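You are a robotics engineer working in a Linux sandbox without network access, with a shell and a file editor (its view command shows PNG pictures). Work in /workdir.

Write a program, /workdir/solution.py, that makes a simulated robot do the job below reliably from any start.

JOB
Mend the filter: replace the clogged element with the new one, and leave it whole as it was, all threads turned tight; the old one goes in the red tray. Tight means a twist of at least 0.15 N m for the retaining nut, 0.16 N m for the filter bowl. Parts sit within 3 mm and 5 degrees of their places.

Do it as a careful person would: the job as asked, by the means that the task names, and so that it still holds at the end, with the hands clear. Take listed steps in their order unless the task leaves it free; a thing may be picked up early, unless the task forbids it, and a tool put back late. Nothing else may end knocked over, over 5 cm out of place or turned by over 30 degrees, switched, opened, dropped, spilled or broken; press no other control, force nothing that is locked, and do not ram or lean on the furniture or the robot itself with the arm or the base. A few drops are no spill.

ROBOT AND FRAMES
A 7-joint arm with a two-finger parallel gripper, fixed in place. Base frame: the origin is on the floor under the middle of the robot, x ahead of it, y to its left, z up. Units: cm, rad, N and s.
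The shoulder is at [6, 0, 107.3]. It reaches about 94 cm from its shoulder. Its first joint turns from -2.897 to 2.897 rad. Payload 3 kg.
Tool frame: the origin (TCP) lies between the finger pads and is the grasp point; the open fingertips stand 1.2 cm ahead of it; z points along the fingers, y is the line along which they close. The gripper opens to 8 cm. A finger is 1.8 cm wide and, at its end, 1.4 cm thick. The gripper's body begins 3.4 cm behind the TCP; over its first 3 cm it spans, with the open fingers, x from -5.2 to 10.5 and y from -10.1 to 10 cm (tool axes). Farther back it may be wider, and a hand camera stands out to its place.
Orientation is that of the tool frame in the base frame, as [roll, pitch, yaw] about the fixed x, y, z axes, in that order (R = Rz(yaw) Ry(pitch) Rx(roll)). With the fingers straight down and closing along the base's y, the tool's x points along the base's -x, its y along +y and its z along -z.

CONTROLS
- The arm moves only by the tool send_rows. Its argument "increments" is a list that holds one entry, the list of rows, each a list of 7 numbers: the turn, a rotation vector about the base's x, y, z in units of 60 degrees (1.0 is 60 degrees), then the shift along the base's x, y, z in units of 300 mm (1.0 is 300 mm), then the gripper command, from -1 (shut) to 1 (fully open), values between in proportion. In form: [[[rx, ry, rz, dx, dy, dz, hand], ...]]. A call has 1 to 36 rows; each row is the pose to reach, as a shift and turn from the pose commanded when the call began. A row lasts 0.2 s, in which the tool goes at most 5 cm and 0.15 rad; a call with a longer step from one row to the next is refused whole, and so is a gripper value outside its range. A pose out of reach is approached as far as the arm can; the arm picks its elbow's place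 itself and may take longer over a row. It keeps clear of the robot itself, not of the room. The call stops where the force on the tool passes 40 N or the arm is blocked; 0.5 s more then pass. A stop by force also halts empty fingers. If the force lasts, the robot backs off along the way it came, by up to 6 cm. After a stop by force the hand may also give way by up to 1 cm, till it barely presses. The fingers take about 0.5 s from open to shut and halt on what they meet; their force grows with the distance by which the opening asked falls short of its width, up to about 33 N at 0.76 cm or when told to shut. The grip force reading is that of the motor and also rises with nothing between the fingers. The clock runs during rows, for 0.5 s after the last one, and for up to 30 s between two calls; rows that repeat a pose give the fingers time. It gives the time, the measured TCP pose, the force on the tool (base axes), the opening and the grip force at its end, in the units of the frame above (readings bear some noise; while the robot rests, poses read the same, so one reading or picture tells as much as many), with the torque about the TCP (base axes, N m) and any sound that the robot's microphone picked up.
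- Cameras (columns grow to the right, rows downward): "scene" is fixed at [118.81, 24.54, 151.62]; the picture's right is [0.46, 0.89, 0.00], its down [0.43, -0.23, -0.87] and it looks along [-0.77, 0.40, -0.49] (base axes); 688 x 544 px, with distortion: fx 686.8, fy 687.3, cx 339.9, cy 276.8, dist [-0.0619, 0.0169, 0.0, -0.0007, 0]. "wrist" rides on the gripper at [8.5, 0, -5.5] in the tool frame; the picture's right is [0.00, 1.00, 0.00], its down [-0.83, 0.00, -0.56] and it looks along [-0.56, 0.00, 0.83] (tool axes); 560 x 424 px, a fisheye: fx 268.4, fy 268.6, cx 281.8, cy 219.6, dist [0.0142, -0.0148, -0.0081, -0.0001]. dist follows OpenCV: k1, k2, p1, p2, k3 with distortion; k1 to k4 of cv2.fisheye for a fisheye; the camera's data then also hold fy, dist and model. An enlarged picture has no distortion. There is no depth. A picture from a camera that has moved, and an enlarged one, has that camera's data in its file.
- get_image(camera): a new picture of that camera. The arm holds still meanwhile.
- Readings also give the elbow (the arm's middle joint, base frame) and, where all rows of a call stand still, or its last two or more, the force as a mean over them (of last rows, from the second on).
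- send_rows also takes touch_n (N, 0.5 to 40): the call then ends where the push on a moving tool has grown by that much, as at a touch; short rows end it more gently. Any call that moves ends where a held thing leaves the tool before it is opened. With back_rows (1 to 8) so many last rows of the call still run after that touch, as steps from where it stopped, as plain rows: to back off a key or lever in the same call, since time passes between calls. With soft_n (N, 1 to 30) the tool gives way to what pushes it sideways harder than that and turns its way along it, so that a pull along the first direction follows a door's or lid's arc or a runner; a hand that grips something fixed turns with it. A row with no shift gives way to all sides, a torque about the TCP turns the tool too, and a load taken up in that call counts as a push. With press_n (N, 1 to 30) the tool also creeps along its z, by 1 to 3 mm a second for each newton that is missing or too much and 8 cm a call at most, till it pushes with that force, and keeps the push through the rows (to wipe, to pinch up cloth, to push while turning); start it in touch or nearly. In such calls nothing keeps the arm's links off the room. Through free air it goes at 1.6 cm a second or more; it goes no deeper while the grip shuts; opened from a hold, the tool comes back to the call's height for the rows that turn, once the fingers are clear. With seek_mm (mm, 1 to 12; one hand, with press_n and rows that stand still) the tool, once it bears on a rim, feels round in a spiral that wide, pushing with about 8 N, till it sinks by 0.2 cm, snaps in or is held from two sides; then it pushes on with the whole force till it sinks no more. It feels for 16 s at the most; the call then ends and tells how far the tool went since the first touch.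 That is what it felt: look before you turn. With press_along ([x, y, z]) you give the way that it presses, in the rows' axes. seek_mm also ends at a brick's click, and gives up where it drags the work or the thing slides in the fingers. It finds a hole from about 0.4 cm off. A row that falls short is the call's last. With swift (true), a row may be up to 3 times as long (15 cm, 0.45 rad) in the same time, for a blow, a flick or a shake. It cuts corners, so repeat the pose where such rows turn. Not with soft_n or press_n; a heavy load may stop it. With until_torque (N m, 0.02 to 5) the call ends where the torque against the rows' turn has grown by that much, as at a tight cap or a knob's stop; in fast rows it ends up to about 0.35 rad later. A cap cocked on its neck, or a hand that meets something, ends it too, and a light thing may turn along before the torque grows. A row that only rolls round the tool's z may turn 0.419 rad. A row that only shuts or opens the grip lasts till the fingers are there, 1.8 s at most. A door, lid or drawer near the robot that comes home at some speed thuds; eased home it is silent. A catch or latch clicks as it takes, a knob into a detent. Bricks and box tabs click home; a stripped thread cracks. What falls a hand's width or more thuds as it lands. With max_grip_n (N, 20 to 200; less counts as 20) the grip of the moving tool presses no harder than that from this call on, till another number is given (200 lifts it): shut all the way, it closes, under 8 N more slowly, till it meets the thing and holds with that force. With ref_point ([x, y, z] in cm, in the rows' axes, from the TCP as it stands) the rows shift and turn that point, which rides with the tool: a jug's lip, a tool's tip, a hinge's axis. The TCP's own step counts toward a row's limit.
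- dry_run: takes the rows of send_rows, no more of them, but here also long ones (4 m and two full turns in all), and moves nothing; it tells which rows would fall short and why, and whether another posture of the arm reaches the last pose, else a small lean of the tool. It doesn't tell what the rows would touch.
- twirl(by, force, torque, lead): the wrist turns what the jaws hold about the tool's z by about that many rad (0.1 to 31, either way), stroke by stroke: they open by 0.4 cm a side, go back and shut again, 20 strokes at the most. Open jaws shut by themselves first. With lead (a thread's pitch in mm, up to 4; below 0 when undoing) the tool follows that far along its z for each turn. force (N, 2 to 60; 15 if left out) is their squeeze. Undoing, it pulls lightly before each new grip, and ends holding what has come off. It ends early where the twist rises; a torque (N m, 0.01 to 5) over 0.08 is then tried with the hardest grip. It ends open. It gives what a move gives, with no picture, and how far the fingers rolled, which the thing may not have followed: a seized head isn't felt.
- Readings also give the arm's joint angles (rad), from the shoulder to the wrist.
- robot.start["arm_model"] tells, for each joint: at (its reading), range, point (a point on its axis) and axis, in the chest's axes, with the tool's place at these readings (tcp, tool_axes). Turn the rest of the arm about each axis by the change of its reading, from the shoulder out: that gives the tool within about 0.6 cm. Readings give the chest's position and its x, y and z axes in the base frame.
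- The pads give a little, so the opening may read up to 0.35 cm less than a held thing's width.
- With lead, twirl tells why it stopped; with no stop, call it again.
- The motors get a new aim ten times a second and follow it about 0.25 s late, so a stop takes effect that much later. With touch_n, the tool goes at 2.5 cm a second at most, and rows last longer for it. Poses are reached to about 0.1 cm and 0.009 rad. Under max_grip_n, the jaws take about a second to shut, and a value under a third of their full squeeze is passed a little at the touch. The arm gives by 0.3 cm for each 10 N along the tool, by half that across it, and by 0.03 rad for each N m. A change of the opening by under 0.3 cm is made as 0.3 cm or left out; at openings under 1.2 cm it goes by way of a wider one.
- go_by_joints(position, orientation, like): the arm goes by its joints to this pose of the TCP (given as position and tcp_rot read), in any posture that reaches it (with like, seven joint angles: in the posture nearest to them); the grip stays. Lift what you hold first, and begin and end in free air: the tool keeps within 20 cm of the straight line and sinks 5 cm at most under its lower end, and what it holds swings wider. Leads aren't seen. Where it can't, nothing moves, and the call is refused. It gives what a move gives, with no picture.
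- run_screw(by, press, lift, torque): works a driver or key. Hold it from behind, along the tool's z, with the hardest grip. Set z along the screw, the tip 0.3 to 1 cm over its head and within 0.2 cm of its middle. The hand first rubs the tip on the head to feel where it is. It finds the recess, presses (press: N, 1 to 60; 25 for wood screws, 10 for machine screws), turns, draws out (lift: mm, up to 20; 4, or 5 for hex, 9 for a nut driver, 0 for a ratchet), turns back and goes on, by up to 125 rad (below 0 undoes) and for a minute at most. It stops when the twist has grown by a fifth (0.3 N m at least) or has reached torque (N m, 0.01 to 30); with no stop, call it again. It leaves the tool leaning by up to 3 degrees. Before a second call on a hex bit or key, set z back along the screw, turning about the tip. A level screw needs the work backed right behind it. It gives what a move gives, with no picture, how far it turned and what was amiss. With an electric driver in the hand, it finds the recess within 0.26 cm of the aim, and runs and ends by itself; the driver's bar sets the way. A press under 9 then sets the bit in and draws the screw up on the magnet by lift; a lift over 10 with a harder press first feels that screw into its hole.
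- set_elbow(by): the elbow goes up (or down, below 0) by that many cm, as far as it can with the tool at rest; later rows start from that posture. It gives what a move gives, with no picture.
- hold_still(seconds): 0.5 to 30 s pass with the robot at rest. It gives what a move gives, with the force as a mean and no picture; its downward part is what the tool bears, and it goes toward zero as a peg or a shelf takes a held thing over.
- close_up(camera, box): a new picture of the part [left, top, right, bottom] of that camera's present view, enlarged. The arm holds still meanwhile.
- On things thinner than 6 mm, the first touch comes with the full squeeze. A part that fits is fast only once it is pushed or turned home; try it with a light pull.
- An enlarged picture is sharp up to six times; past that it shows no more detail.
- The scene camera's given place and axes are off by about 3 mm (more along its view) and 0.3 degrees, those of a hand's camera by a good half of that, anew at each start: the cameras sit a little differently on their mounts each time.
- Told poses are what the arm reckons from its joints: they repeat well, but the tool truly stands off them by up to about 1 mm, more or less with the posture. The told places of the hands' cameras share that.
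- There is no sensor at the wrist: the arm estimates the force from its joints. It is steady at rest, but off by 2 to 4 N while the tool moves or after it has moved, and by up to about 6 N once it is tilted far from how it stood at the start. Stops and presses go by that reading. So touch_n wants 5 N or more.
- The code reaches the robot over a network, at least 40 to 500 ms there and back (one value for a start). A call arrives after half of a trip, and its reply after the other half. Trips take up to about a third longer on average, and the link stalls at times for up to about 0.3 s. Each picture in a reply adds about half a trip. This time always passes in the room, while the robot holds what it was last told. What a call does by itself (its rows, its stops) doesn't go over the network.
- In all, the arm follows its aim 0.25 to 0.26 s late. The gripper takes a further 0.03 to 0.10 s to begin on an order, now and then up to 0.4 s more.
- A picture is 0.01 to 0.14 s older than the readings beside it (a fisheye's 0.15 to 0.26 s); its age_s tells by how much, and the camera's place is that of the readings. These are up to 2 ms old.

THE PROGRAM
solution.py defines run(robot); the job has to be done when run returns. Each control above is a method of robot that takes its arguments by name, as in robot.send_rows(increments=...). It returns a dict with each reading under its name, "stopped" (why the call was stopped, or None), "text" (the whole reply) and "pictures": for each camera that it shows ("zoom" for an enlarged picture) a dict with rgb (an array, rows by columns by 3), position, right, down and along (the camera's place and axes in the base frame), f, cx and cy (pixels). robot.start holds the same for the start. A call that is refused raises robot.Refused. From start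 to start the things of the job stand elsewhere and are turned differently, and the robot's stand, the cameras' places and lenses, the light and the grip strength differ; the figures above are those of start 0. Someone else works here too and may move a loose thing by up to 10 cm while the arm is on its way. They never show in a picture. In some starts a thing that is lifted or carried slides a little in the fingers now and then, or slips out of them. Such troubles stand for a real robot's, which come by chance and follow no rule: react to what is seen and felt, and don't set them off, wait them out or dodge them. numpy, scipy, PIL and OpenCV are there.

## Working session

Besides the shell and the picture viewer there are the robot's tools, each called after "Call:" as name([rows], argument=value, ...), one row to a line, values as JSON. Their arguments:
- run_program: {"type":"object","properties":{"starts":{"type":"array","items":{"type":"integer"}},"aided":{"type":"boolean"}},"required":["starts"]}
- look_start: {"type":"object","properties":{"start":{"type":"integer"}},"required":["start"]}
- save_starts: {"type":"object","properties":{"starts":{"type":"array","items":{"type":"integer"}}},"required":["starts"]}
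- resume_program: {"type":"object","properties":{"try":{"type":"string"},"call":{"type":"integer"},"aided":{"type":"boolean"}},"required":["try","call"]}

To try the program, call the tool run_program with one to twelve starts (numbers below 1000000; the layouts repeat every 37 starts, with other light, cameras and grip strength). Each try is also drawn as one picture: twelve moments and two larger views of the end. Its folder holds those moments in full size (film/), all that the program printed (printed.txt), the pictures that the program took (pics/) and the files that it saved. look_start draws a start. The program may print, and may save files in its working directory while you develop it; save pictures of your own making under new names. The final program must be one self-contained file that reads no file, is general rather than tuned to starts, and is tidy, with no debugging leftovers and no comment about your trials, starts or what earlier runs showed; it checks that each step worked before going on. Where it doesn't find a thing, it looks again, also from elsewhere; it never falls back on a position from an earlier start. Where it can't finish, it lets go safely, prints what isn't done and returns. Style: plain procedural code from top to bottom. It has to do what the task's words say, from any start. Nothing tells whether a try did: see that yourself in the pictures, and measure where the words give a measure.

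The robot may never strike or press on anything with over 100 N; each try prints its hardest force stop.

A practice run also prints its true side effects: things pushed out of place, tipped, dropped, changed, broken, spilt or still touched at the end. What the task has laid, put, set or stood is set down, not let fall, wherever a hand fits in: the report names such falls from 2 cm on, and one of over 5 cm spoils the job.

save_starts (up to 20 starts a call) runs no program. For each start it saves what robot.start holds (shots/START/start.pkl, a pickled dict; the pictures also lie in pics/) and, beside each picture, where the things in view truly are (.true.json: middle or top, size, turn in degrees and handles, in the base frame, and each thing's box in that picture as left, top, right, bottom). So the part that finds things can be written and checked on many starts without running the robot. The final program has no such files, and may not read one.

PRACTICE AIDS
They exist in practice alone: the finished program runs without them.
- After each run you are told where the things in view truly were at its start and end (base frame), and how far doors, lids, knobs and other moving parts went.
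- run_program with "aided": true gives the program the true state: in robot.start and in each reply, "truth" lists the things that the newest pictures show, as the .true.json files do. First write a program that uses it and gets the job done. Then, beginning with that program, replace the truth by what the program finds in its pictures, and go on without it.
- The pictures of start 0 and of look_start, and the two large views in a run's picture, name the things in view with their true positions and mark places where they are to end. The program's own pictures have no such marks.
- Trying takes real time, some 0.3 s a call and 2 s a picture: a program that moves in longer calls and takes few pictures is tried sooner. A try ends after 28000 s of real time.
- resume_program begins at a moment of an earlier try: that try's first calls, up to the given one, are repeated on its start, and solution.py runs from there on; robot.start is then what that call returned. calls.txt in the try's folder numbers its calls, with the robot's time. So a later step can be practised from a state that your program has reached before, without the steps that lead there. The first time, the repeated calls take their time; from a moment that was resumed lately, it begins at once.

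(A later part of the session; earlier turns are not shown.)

```bash
cd /workdir && ls && cat build.sh && cat drop.py && cat dev.py && cat lg.sh
```

```text
__pycache__
body.py
body_survey.py
build.sh
data.py
dbg.py
dev.py
dims.py
drop.py
geo.py
held.py
lg.sh
lib0.py
mont.py
old_p4.py
p1_see.py
p2_arm.py
p3_find.py
p4_job.py
pics
prog.py
runs
shots
shots.py
solution.py
start0
v
#!/bin/sh
cd /workdir; cat p1_see.py p2_arm.py p3_find.py p4_job.py > prog.py
if [ "$1" = final ]; then cp prog.py solution.py; else cat prog.py dev.py $2 > solution.py; fi
python3 -m py_compile solution.py; wc -l prog.py

_rng = [None]; _dropped = set(); _DROP = {'bowl', 'nut', 'old element', 'new element'}
_line_up = line_up
def line_up(target):
    name = now['held'][0]
    if _rng[0] is None: _rng[0] = np.random.default_rng(int(abs(where['head'][0]).sum() * 1e4))
    if name in _DROP and name not in _dropped:
        _dropped.add(name); r = _rng[0]
        axis = where['head'][0]; p, R = now['aim']
        spot = target if np.linalg.norm((target - axis)[:2]) > 1 else axis + 8 * unit(free_spot() - axis)
        share = r.uniform(0.6, 1); spot = axis + share * (spot - axis)
        lean = turned(np.cross(UP, unit((p - SHOULDER) * [1, 1, 0])) * -r.uniform(0.1, 0.6))
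        move(np.r_[spot[:2], p[2] + 1], lean @ R)
        _log('DROP', name, held_pose(*tool_pose()))
        call('send_rows', increments=[[[0] * 6 + [1]] * 4 + [[0] * 6 + [-1]] * 4])
        move()
    return _line_up(target)


# ======== development hooks
import time as _time, pickle as _pickle
_LOG = open('log.txt', 'w')
def _f(x):
    if isinstance(x, np.ndarray):
        if x.shape == (3, 3): return 'ax' + str(x[:, 2].round(2).tolist())
        return str(x.round(2).tolist()) if x.size < 8 else 'arr'
    if isinstance(x, (float, np.floating)): return '%.2f' % x
    if isinstance(x, (tuple, list)): return '(' + ' '.join(_f(v) for v in x[:6]) + ')'
    if isinstance(x, dict): return '.'
    return getattr(x, '__name__', None) or str(x)
_depth = [0]; _truth = {}; _n = [0]
def _log(*a):
    _LOG.write('%6.1f %s%s\n' % (now['reply']['time_s'] if 'reply' in now else 0, ' ' * _depth[0], ' '.join(_f(v) for v in a))); _LOG.flush()
_NAMES = {'bowl': 'filter bowl', 'nut': 'retaining nut', 'old element': 'clogged element', 'new element': 'new element', 'tray': 'red tray'}
def _t(name):
    t = _truth.get(_NAMES.get(name))
    return 'true %s tilt %s' % (t.get('centre') or t.get('top'), t.get('tilt')) if t else ''
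def _wrap(name, enter=False, after=None):
    g = globals()[name]
    def w(*a, **k):
        if enter: _log('>', name, *a); _depth[0] += 1
        try: r = g(*a, **k)
        except BaseException as e:
            if enter: _depth[0] -= 1
            _log('!', name, repr(e)); raise
        if enter: _depth[0] -= 1
        if after: after(r, *a, **k)
        return r
    globals()[name] = w
def _call(r, control, **k):
    p = now['reply']
    extra = [l for l in p['text'].split('\n') if any(s in l for s in ('out of reach', 'sound', 'heard', 'rolled', 'strokes', 'stops so far', 'crack', 'thud', 'click'))]
    if 'seek_mm' in k: extra.append(p['text'][:300].replace('\n', ' | '))
    if control != 'send_rows' or r or extra or _VERBOSE:
        _log('  *', control, p['position'], 'op', p['opening'], 'F', p['force'], 'T', p['ft_torque'][2], 'q3 %.1f q7 %.1f el %.0f' % (p['joint angles'][2], p['joint angles'][6], p['elbow'][2]), r[:60], *extra)
_VERBOSE = False
_last = [0]
_wrap('call', after=_call)
_wrap('best_fit', after=lambda r, *a, **k: _last.__setitem__(0, r[0]))
_wrap('track', after=lambda r, name, *a: _log('track', name, r, _last[0], where[name], _t(name)))
_wrap('height_on_filter', after=lambda r, name, *a: _log('height', name, r, _last[0], _t(name)))
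_wrap('spot_part', after=lambda r, name, *a: _log('spot', name, r, _t(name)))
_wrap('spot_tray', after=lambda r, *a: _log('spot tray', r, _t('tray')))
def _mh(r, view):
    name = now['held'][0]; hp = held_pose(*tool_pose())
    _log('held', name, now['held'][1:], 'score', fine_match(seeing(name, [view]), THINGS[name], *hp), hp, _t(name))
_wrap('measure_held', after=_mh)
_wrap('lower', after=lambda r, t, **k: _log('lower gap', r))
_wrap('best_grip', after=lambda r, *a: r and _log('grip', r[0], r[1], 'roll', wrist_roll(r[0], r[1]), 'tilt', r[3]))
_wrap('reach_round', after=lambda r, *a: _log('reached', a[0], tool_pose()[0]))
_wrap('take_hold', after=lambda r, *a: _log('hold', r, now['reply']['opening'], now['reply']['finger_force']))
_wrap('find_filter', after=lambda r: _log('filter', where['head'][0], 'mount', now['mount'] * [1, 1, 1, 1e3, 1e3, 1e3], _t('bowl')))
_wrap('find_board', after=lambda r, v: _log('board', where.get('board')))
for _k in ('take_off', 'discard', 'put_on', 'screw_on', 'put_aside', 'recover', 'find', 'stand_up', 'withdraw', 'face'):
    _wrap(_k, True)
class _Spy:
    def __init__(s, robot): s._r = robot
    def __getattr__(s, k):
        v = getattr(s._r, k)
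        if not callable(v) or k == 'Refused': return v
        def f(**kw):
            _n[0] += 1
            r = v(**kw)
            if k == 'get_image':
                _truth.clear(); _truth.update({t['name']: t for t in r.get('truth', [])})
                _SHOTS.append(dict(n=_n[0], reply={q: w for q, w in now['reply'].items() if q not in ('pictures', 'text', 'truth', 'arm_model')}, where=dict(where), held=now['held'], mount=now['mount'].copy(), truth=dict(_truth), camera=kw['camera']))
            return r
        return f
_SHOTS = []
_run = run
def run(robot):
    try: _run(_Spy(robot))
    finally:
        _log('cpu', _time.process_time())
        _pickle.dump(dict(shots=_SHOTS, taken=now['taken'], clutter=now['clutter']), open('shots.pkl', 'wb'))
#!/bin/sh
# lg.sh run from to
grep -v "track head True\|track tray\|spot tray" runs/$1/log.txt | awk -v a=$2 -v b=$3 '$1>=a && $1<=b' | sed 's/ax\[0.0, 0.0, 1.0\]//; s/stopped in row [0-9]*: the force on the tool changed by as much.*/TOUCH/; s/  */ /g; s/, /,/g' | cut -c1-${4:-190}
```

```bash
cd /workdir && cat p2_arm.py p4_job.py
```

```text
# ---------------------------------------------------------------- the arm

class Trouble(Exception):
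    """The job can't go on."""


class Mishap(Trouble):
    """A step went wrong and can be tried again."""


now = {}      # the robot, its last reply, the pose and opening last asked for, the held part, the camera's mount error
where = {}    # name: (place, turn) of each thing that isn't in the fingers


def call(control, **arguments):
    now["reply"] = getattr(now["robot"], control)(**arguments)
    now["aim"] = tool_pose()
    return now["reply"]["stopped"] or ""


def tool_pose():
    return np.array(now["reply"]["position"], float), Rotation.from_euler("xyz", now["reply"]["tcp_rot"]).as_matrix()


def wrapped(angle, middle=0.0):
    return (angle - middle + np.pi) % (2 * np.pi) - np.pi + middle


def bearing(place):
    return np.arctan2(place[1] - SHOULDER[1], place[0] - SHOULDER[0])


def at_bearing(angle, radius, z):
    return np.array([SHOULDER[0] + radius * np.cos(angle), SHOULDER[1] + radius * np.sin(angle), z])


def drawn_in(place, radius, z):
    """The place at height z, no farther from the shoulder than the radius."""
    return at_bearing(bearing(place), min(np.linalg.norm((place - SHOULDER)[:2]), radius), z)


def pointing_down(place, roll):
    """The tool's turn with the fingers straight down at that place and the last joint near that angle."""
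    return turned(UP * (bearing(place) + np.pi - roll)) @ np.diag([1.0, -1.0, -1.0])


def wrist_roll(place, turn):
    outward = unit((place - 21 * turn[:, 2] - SHOULDER) * [1, 1, 0])
    return wrapped(np.arctan2(outward @ turn[:, 1], -outward @ turn[:, 0]), -0.8)


def in_reach(place, turn):
    """Whether the arm, elbow up, reaches a tool pose with its wrist joints well inside their ranges."""
    flange = place - 20.7 * turn[:, 2] - SHOULDER
    wrist = flange - 8.8 * unit(flange - (flange @ turn[:, 2]) * turn[:, 2])
    span, outward = np.linalg.norm(wrist), unit(wrist * [1, 1, 0])
    if not 25 < span < 71.2:
        return False
    forearm = np.arccos(wrist[2] / span) + np.arccos((span ** 2 + 39.3 ** 2 - 32.7 ** 2) / (2 * 39.3 * span)) + 0.21
    bend = wrapped(np.arctan2(turn[:, 2] @ outward, turn[2, 2]) - forearm)
    return bend > abs(turn[:, 2] @ np.cross(UP, outward)) - 0.4 and -3.35 < wrist_roll(place, turn) < 1.7


def swing(start, end):
    """The shortest rotation vector that takes one direction into another."""
    normal = np.cross(start, end)
    return unit(normal) * np.arctan2(np.linalg.norm(normal), start @ end)


def poses_between(start, end, step):
    """Tool poses, one a row, on the straight line; the wrist rolls the way that stays inside its range."""
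    leans = [swing(-UP, turn[:, 2]) for _, turn in (start, end)]
    level = [turned(-lean) @ turn for lean, (_, turn) in zip(leans, (start, end))]
    yaw = [np.arctan2(turn[1, 0], turn[0, 0]) for turn in level]
    rolled = wrapped(wrist_roll(*start), now["reply"]["joint angles"][6])
    spin = wrapped(yaw[1] - yaw[0])
    if abs(spin) > 0.1:
        spin = wrapped(spin, rolled - wrist_roll(*end) + bearing(end[0]) - bearing(start[0]))
    count = int(max(np.linalg.norm(end[0] - start[0]) / step, (abs(spin) + np.linalg.norm(leans[1] - leans[0])) / 0.13)) + 1
    return [(start[0] + share * (end[0] - start[0]),
             turned(leans[0] + share * (leans[1] - leans[0])) @ turned(UP * share * spin) @ level[0])
            for share in np.arange(1, count + 1) / count]


def move(place=None, turn=None, step=3.0, **guards):
    """Moves the tool in a straight line. Gives True if a touch ended the move."""
    end = (now["aim"][0] if place is None else place, now["aim"][1] if turn is None else turn)
    poses = poses_between(now["aim"], end, step) + [end]
    for first in range(0, len(poses), 22):
        (place, turn), batch = now["aim"], poses[first:first + 22]
        rows = [[*Rotation.from_matrix(to_turn @ turn.T).as_rotvec() / (np.pi / 3), *(to_place - place) / 30,
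                 now["opening"] / 4 - 1] for to_place, to_turn in batch]
        stopped = call("send_rows", increments=[np.array(rows).tolist()], **guards)
        if now["held"] and ("left the tool" in stopped or now["reply"]["opening"] < 1.5):
            raise Mishap(f"the {release()} slipped out of the fingers")
        if "as much as was asked" in stopped:
            line = unit(batch[-1][0] - place)
            now["aim"] = (place + line * ((now["aim"][0] - place) @ line), turn)
            return True
        if stopped or np.linalg.norm(now["aim"][0] - batch[-1][0]) > 1 or np.trace(now["aim"][1].T @ batch[-1][1]) < 2.99:
            now["barred"].append(end)
            raise Mishap("the hand met something" if stopped else "a pose was out of the arm's reach")
        if "out of reach" not in now["reply"]["text"]:
            now["aim"] = batch[-1]
    return False


def set_opening(width):
    now["opening"] = float(np.clip(width, 0, 8))
    move()


def release():
    """Notes that the held part is on its own from here on, and gives its name."""
    name = now["held"][0]
    where[name], now["held"] = held_pose(*tool_pose()), None
    return name


def by_joints(place, turn, like):
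    """Goes to a pose in the posture nearest to these joint angles. Gives False if there is no way there."""
    try:
        stopped = call("go_by_joints", position=place.tolist(), like=[float(angle) for angle in like],
                       orientation=Rotation.from_matrix(turn).as_euler("xyz").tolist())
    except now["robot"].Refused:
        return False
    if stopped:
        raise Trouble(f"the arm was stopped on its way ({stopped})")
    now["aim"] = (place, turn)
    return True


def face(goal):
    """Brings the arm, elbow up, high in front of the goal. If the robot's mast is in the way, the arm first backs
    away from it, folds up and swings past it."""
    heading = bearing(goal)
    ready = at_bearing(heading, 55, 110)
    for _ in range(5):
        if by_joints(ready, pointing_down(ready, 0), [heading, 0.1, 0, 1.9, 0, 1.2, 0]):
            return
        here = bearing(now["aim"][0])
        folds = [np.clip(wrapped(here, heading), -2.8, 2.8), heading]
        if not all(by_joints(at_bearing(angle, 14, 135), pointing_down(at_bearing(angle, 14, 135), 0),
                             [angle, -1.1, 0, 2.1, 0, 2.1, 0]) for angle in folds):
            away = 0.3 * np.sign(wrapped(here - heading))
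            place, turn = now["aim"]
            by_joints(SHOULDER + turned(UP * away) @ (place - SHOULDER), turned(UP * away) @ turn,
                      np.array(now["reply"]["joint angles"]) + [away, 0, 0, 0, 0, 0, 0])
    raise Trouble("the arm finds no way to the bench")


# ---------------------------------------------------------------- room for the hand

def points_of(name):
    place, turn = where[name]
    return place + THINGS[name]["points"] @ turn.T


def obstacles(left_out):
    return np.vstack([points_of(name) for name in where if name != left_out])


def foot(name, place, turn):
    """The height of a thing's lowest point."""
    return place[2] + np.min(THINGS[name]["points"] @ turn[2])


def held_pose(place, turn):
    """The held part's pose when the tool has this one."""
    _, offset, twist = now["held"]
    return place + turn @ offset, turn @ twist


def lowest(turn):
    """How far the hand and what it holds reach below the TCP."""
    points = [PALM["points"], [[x, 0, 1.2] for x in (-0.9, 0.9)]]
    if now["held"]:
        name, offset, twist = now["held"]
        points.append(offset + THINGS[name]["points"] @ twist.T)
    return -np.min(np.vstack(points) @ turn[2])


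def awkwardness(place, turn, opening, points):
    """A cost of a tool pose: infinite if the hand doesn't fit or reach, and low if it is upright with room round it."""
    over_bench = place[2] + np.min(PALM["points"] @ turn[2]) - BENCH
    if over_bench < 0.4 or not in_reach(place, turn):
        return np.inf
    near = np.vstack([points[np.linalg.norm(points - place, axis=1) < 24], np.zeros(3)])
    palm_room = distance(near, PALM["pieces"], place, turn).min()
    finger_room = distance(near, fingers(opening), place, turn).min()
    if palm_room < 0.5 or finger_room < 0.05:
        return np.inf
    crowding = np.sum(distance(now["clutter"], PALM["pieces"], place, turn) < 1)
    failures = sum(max(0, np.trace(turn.T @ way) - 2) for spot, way in now["barred"] if np.linalg.norm((spot - place)[:2]) < 4)
    return ((np.arccos(min(1, -turn[2, 2])) / 0.3) ** 2 + max(0, 3.5 - palm_room) ** 2 + 2 * max(0, 1 - finger_room)
            + 2 * max(0, 1.5 - over_bench) + 0.2 * crowding + 10 * failures + 0.03 * (wrist_roll(place, turn) + 0.8) ** 2)


def travel(place, turn):
    """Takes the hand, and what it holds, up over everything on the bench and across, to stand over that pose."""
    start, facing = now["aim"]
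    top = max([BENCH + 10] + [points_of(name)[:, 2].max() for name in where if name != "board"])
    path = poses_between((start, facing), (place, turn), 2.0)
    height = max(top + (0.7 if now["held"] else 2.0) + max(lowest(way) for _, way in path + [(start, facing)]), place[2])
    board = points_of("board") if "board" in where else np.zeros((1, 3))
    while height < 104 and min(distance(board, PALM["pieces"], np.r_[spot[:2], height], way).min() for spot, way in path) < 1.5:
        height += 1
    pace = 1.5 if now["held"] else 3.5
    if height > start[2]:
        move(np.r_[start[:2], height], step=pace)
    move(np.r_[place[:2], height], turn, step=pace)


# ---------------------------------------------------------------- choosing grips

def tilt_of(name):
    return np.arccos(np.clip(where[name][1][2, 2], -1, 1))


def grips(name):
    """Ways to take a part across its width: a cost, the tool's pose, and the part's turn once the fingers have
    squared it up. An element that lies may go either end up."""
    thing, (place, turn) = THINGS[name], where[name]
    if abs(turn[2, 2]) > 0.7:
        ways = [(0.0, place + (thing["grip"] - 1.2) * UP, spin[:, 0], turn) for spin in yaws(24)]
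    else:
        ways = []
        for end in [turn, turn @ np.diag([1.0, -1.0, -1.0])] if "element" in name else [turn]:
            for skew in np.arange(-1.5, 1.6, 0.3) if name == "nut" else (-0.3, 0, 0.3):
                squared = turned(UP * skew) @ end
                tips = place + thing["side_grip"] * (squared if name == "nut" else end)[:, 2]
                tips[2] = max(tips[2] - 1.2, foot(name, place, turn) + 0.4)
                ways += [(50 * skew ** 2, tips, side * unit(np.cross(UP, squared[:, 2])), squared) for side in (1, -1)]
    for cost, tips, closing, end in ways:
        for lean in np.radians(np.arange(-50, 51, 5)):
            along = turned(closing * lean) @ -UP
            yield cost, tips + (1.2 * np.cos(lean) + 0.9 * abs(np.sin(lean))) * UP, np.c_[np.cross(closing, along), closing, along], end


def best_placing(name, offset, twist, target, tilt):
    """The easiest (cost, place, turn) of the tool that sets a part, held like this, on the target at that tilt."""
    points, down, options = obstacles(name), np.diag([-1.0, 1.0, -1.0]), []
    x, _, z = down @ twist[:, 2]
    for side in {tilt, -tilt}:
        leaning = turned([0, side - np.arctan2(x, z), 0]) @ down
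        middle = target - foot(name, np.zeros(3), leaning @ twist) * UP
        for turn in [spin @ leaning for spin in yaws(24)]:
            tcp = middle - turn @ offset
            rolling = abs(wrist_roll(tcp, turn) - now["reply"]["joint angles"][6])
            options.append((awkwardness(tcp, turn, THINGS[name]["width"] + 1.5, points) + 0.05 * rolling, tcp, turn))
    return min(options, key=lambda option: option[0])


def best_grip(name, target, tilts):
    """The easiest grip on a part from which the hand can set it on the target at one of these tilts, the less the
    better: the tool's pose, the part's turn in the fingers and that tilt. Gives None if there is no such grip."""
    points, place = obstacles(name), where[name][0]
    options = sorted(((cost + awkwardness(tcp, turn, THINGS[name]["width"] + 2.4, points), tcp, turn, end)
                      for cost, tcp, turn, end in grips(name)), key=lambda option: option[0])
    least, best = np.inf, None
    for tilt in tilts:
        placings = {}
        for cost, tcp, turn, end in options:
            if cost + 50 * (tilt - tilts[0]) >= least:
                break
            hold = tuple(np.round(end[:, 2] @ turn, 2))
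            if hold not in placings:
                placings[hold] = best_placing(name, (place - tcp) @ turn, turn.T @ end, target, tilt)[0] + 50 * (tilt - tilts[0])
            if cost + placings[hold] < least:
                least, best = cost + placings[hold], (tcp, turn, end, tilt)
    return best


def free_spot():
    """A bare place near the filter, in easy reach and away from the bench's front, with room round it."""
    axis, turn = where["head"]
    spots = grid(axis, 21, 1.0)
    spots = spots[(np.linalg.norm((spots - SHOULDER)[:, :2], axis=1) < 76) & ((spots - axis) @ turn[:, 1] > -10.5)]
    bare = spatial.cKDTree(np.vstack([now["taken"], axis])).query(spots)[0]
    room = np.min([distance(spots + 0.3 * UP, THINGS[name]["pieces"], *where[name]) + 3 * (name in ("tray", "board"))
                   for name in where], axis=0)
    worth = (np.minimum(room, 12) + 2 * np.minimum(room, 7) + 2 * np.minimum(bare, 5) - 0.15 * np.linalg.norm(spots - axis, axis=1)
             + 0.3 * np.minimum((spots - axis) @ turn[:, 1], -3))
    return spots[np.argmax(worth)]


# ---------------------------------------------------------------- handling parts

def reach_round(name, tcp, turn):
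    """Brings the open fingers round a part, looking at it again at each stage."""
    offset = tcp - where[name][0]
    over = points_of(name)[:, 2].max() + 2.3 - tcp[2]
    set_opening(THINGS[name]["width"] + 2.4)
    travel(tcp + over * UP, turn)
    for height in (over + 3, over, 0, None):
        view = look()
        if not on_filter(name):
            if not track(name, view):
                raise Mishap(f"the {name} isn't where it was")
        elif height is not None:
            height_on_filter(name, view)
        goal = where[name][0] + offset + (height or 0) * UP
        move(np.r_[goal[:2], now["aim"][0][2]])
        if goal[2] < now["aim"][0][2] - 0.15 and move(goal, step=0.5, touch_n=7):
            now["barred"].append((goal, turn))
            raise Mishap(f"the hand met something on its way to the {name}")


def take_hold(name):
    """Shuts the fingers and notes the part as held, if they stand at its width."""
    set_opening(0)
    if abs(now["reply"]["opening"] - THINGS[name]["width"]) > 0.9:
        raise Mishap(f"the fingers missed the {name}")
    (place, turn), (tcp, tool) = where.pop(name), tool_pose()
    now["held"] = (name, (place - tcp) @ tool * [1, 0, 1], tool.T @ turn)


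def pick(name, target, tilts=(0.0,)):
    """Takes hold of a loose part so that it can be set on the target at one of these tilts. Gives that tilt.
    If the parked bowl leaves the hand no room, moves the bowl instead."""
    grip = best_grip(name, target, tilts)
    if not grip:
        if name != "bowl" and np.linalg.norm(where["bowl"][0] - where[name][0]) < 17:
            shun(where["bowl"][0])
            pick("bowl", free_spot(), np.arange(0, 1.7, 0.1))
        raise Mishap(f"the hand has no room to take the {name}")
    tcp, turn, end, tilt = grip
    reach_round(name, tcp, turn)
    where[name] = (where[name][0], end)
    take_hold(name)
    return tilt


def shun(place):
    now["taken"] = np.vstack([now["taken"], [*place[:2], BENCH]])


def carry_over(target, tilt=0.0):
    """Brings the held part over the target, by its measured place in the fingers."""
    cost, tcp, turn = best_placing(*now["held"], target, tilt)
    if cost == np.inf:
        shun(target)
        raise Mishap(f"the hand has no room to put the {now['held'][0]} down")
    travel(tcp, turn)
    line_up(target)


def line_up(target):
    """Measures the held part, and the filter if that is the target, and shifts the one over the other."""
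    view = look()
    measure_held(view)
    if np.linalg.norm((target - where["head"][0])[:2]) < 1 and track("head", view):
        target = where["head"][0]
    for _ in range(2):
        shift = (target - held_pose(*tool_pose())[0]) * [1, 1, 0]
        if np.linalg.norm(shift) > 0.05:
            move(now["aim"][0] + shift)


def gap_over(target):
    return foot(now["held"][0], *held_pose(*tool_pose())) - target[2]


def lower(target, short=None):
    """Lowers the held part till it bears on something, or to so far short of the target. Gives how far over the
    target it then is."""
    if gap_over(target) > 1.4 and move(now["aim"][0] - (gap_over(target) - 1.2) * UP, step=0.5, touch_n=7):
        return gap_over(target)
    if short is None:
        move(now["aim"][0] - (gap_over(target) + 0.7) * UP, step=0.15, touch_n=5.5)
    return gap_over(target)


def hand_off():
    """Opens the fingers and lifts them straight up, over whatever stood between them."""
    if now["held"]:
        release()
    set_opening(max(now["opening"], now["reply"]["opening"] + 1.5))
    place, turn = now["aim"]
    move(np.r_[place[:2], min(place[2] + lowest(turn) + 2.5, max(place[2], 104))])


def set_down(target):
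    """Lowers the held part onto the target, lets go and looks whether it stays there."""
    name = now["held"][0]
    gap = lower(target)
    if gap > 1.0:
        shun(target)
        raise Mishap(f"something is in the way of the {name}")
    hand_off()
    where[name] = (where[name][0] - gap * UP, where[name][1])
    if tilt_of(name) > 0.1 or not track(name, look()):
        find(name, target)


def put_aside():
    """Sets the held part on a free place of the bench, upright if the hand can, or else as near to that as it can."""
    target = free_spot()
    tilts = [tilt for tilt in np.arange(0, np.pi, 0.1) if best_placing(*now["held"], target, tilt)[0] < np.inf]
    carry_over(target, min(tilts, default=0.0))
    set_down(target)


def stand_up(name):
    """Tips a part that lies or is upside down back onto its foot, in as many grips as that takes."""
    for _ in range(3):
        if tilt_of(name) > 0.3:
            pick(name, free_spot(), np.arange(0, tilt_of(name) + 0.1, 0.1))
            put_aside()
    if tilt_of(name) > 0.3:
        raise Mishap(f"the {name} doesn't stand up")


def recover(name):
    """Gets the hand empty and clear after a mishap, and finds the part again."""
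    if now["held"]:
        put_aside()
    else:
        hand_off()
        find(name, where[name][0] if name in where else where["head"][0])


# ---------------------------------------------------------------- the steps of the job

def reach_on_filter(name):
    """Brings the open fingers round a part on the filter, upright and on the filter's axis."""
    tcp = where[name][0] + THINGS[name]["grip"] * UP
    reach_round(name, tcp, pointing_down(tcp, -0.8))


def lifts_off(name):
    """Takes hold of a part on the filter and pulls lightly. Gives True if it comes, or else lets go of it again."""
    take_hold(name)
    place = now["aim"][0]
    if not move(place + 0.9 * UP, step=0.15, touch_n=8):
        return True
    move(place)
    where[name], now["held"] = (place - THINGS[name]["grip"] * UP, LEVEL), None
    set_opening(THINGS[name]["width"] + 2.4)
    return False


def take_off(name):
    """Unscrews the bowl or the nut and stands it on the bench."""
    thing = THINGS[name]
    if not on_filter(name):
        return
    for _ in range(6):
        reach_on_filter(name)
        if where[name][0][2] > BENCH + thing["seat"] + thing["thread"] - 0.15 and lifts_off(name):
            return put_aside()
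        start = tool_pose()[0]
        if "come off" in call("twirl", by=-30, force=30, lead=-thing["pitch"], torque=0.8):
            where[name] = (where[name][0] + (tool_pose()[0][2] - start[2]) * UP, LEVEL)
            take_hold(name)
            return put_aside()
        hand_off()
    raise Mishap(f"the {name} doesn't come off")


def tray_floor():
    return drawn_in(where["tray"][0], 79.2, BENCH + FLOORS["tray"])


def discard(name):
    """Sets a part down in the tray and checks that it is in there."""
    tilt = pick(name, tray_floor(), [np.pi / 2 * (abs(where[name][1][2, 2]) < 0.7)])
    for _ in range(4):
        target = tray_floor()
        carry_over(target, tilt)
        if not track("tray", look()):
            find("tray", target)
        elif np.linalg.norm(tray_floor() - target) < 0.7:
            break
    else:
        raise Mishap("the tray isn't where it was")
    set_down(target)
    track("tray", look())
    place, turn = where["tray"]
    if abs((where[name][0] - place) @ turn)[:2].max() > 3.8 or foot(name, *where[name]) > BENCH + 1:
        raise Mishap(f"the {name} isn't in the tray")


def put_on(name):
    """Sets a part on its seat or on the start of its thread, and checks that it sits there."""
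    thing = THINGS[name]
    if not on_filter(name) or where[name][0][2] > BENCH + thing["seat"] + thing["thread"] + 0.3:
        stand_up(name)
        target = where["head"][0] + (thing["seat"] + thing["thread"] - thing["origin"]) * UP
        pick(name, target)
        carry_over(target)
        if lower(target, short=True) < 1.6:
            line_up(target)
            lower(target)
        if gap_over(target) > 0.25:
            call("send_rows", increments=[[[0] * 6 + [-1]] * 5], press_n=8, press_along=[0, 0, -1], seek_mm=5)
            measure_held(look())
        if abs(gap_over(target)) > 0.35:
            raise Mishap(f"the {name} doesn't go onto the filter")
        hand_off()
        if height_on_filter(name, look()) > thing["thread"] + 0.3:
            raise Mishap(f"the {name} doesn't sit on the filter")


def screw_on(name):
    """Puts the nut or the bowl back and turns it tight; if it jams or doesn't catch, takes it off again."""
    put_on(name)
    for _ in range(6):
        reach_on_filter(name)
        tight = "rose to the torque" in call("twirl", by=30, force=30, lead=THINGS[name]["pitch"], torque=0.25)
        hand_off()
        seated = height_on_filter(name, look()) < 0.2
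        if tight and seated:
            return
        if tight:
            break
    take_off(name)
    raise Mishap(f"the {name} doesn't screw down")


def survey():
    views = find_filter()
    find_board(views)
    find("tray", where["head"][0], views)
    find("new element", where["head"][0], views)
    map_bench(views)


def persist(step, name):
    """Does a step; after a mishap, recovers and tries it again."""
    for attempt in range(12):
        try:
            if attempt:
                recover(name)
            return step(name)
        except Mishap as mishap:
            reason = str(mishap)
            print(f"Mishap: {reason}.")
    raise Trouble(reason)


def withdraw():
    """Puts down what the hand still holds, and leaves the hand open and clear of everything."""
    if now["held"]:
        try:
            put_aside()
        except Trouble:
            if now["held"]:
                lower(BENCH * UP)
    hand_off()
    place = drawn_in(now["aim"][0], 62, 104)
    travel(place, pointing_down(place, -0.8))


def run(robot):
    now.update(robot=robot, reply=robot.start, opening=8.0, held=None, mount=np.zeros(6), barred=[],
               taken=np.zeros((0, 3)), clutter=np.zeros((0, 3)))
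    now["aim"] = tool_pose()
    where.clear()
    steps = [(take_off, "bowl", "take the bowl off"),
             (take_off, "nut", "take the nut off"),
             (discard, "old element", "put the old element in the tray"),
             (put_on, "new element", "put the new element on"),
             (screw_on, "nut", "screw the nut tight"),
             (screw_on, "bowl", "screw the bowl tight")]
    try:
        survey()
        while steps:
            persist(*steps[0][:2])
            steps.pop(0)
        print("The filter is mended: new element in, nut and bowl tight, old element in the tray.")
    except (Trouble, robot.Refused) as trouble:
        print(f"Stopped, as {trouble}. Not done: {'; '.join(step[2] for step in steps)}.")
    try:
        withdraw()
    except (Trouble, robot.Refused) as trouble:
        print(f"The hand isn't clear, as {trouble}.")
```

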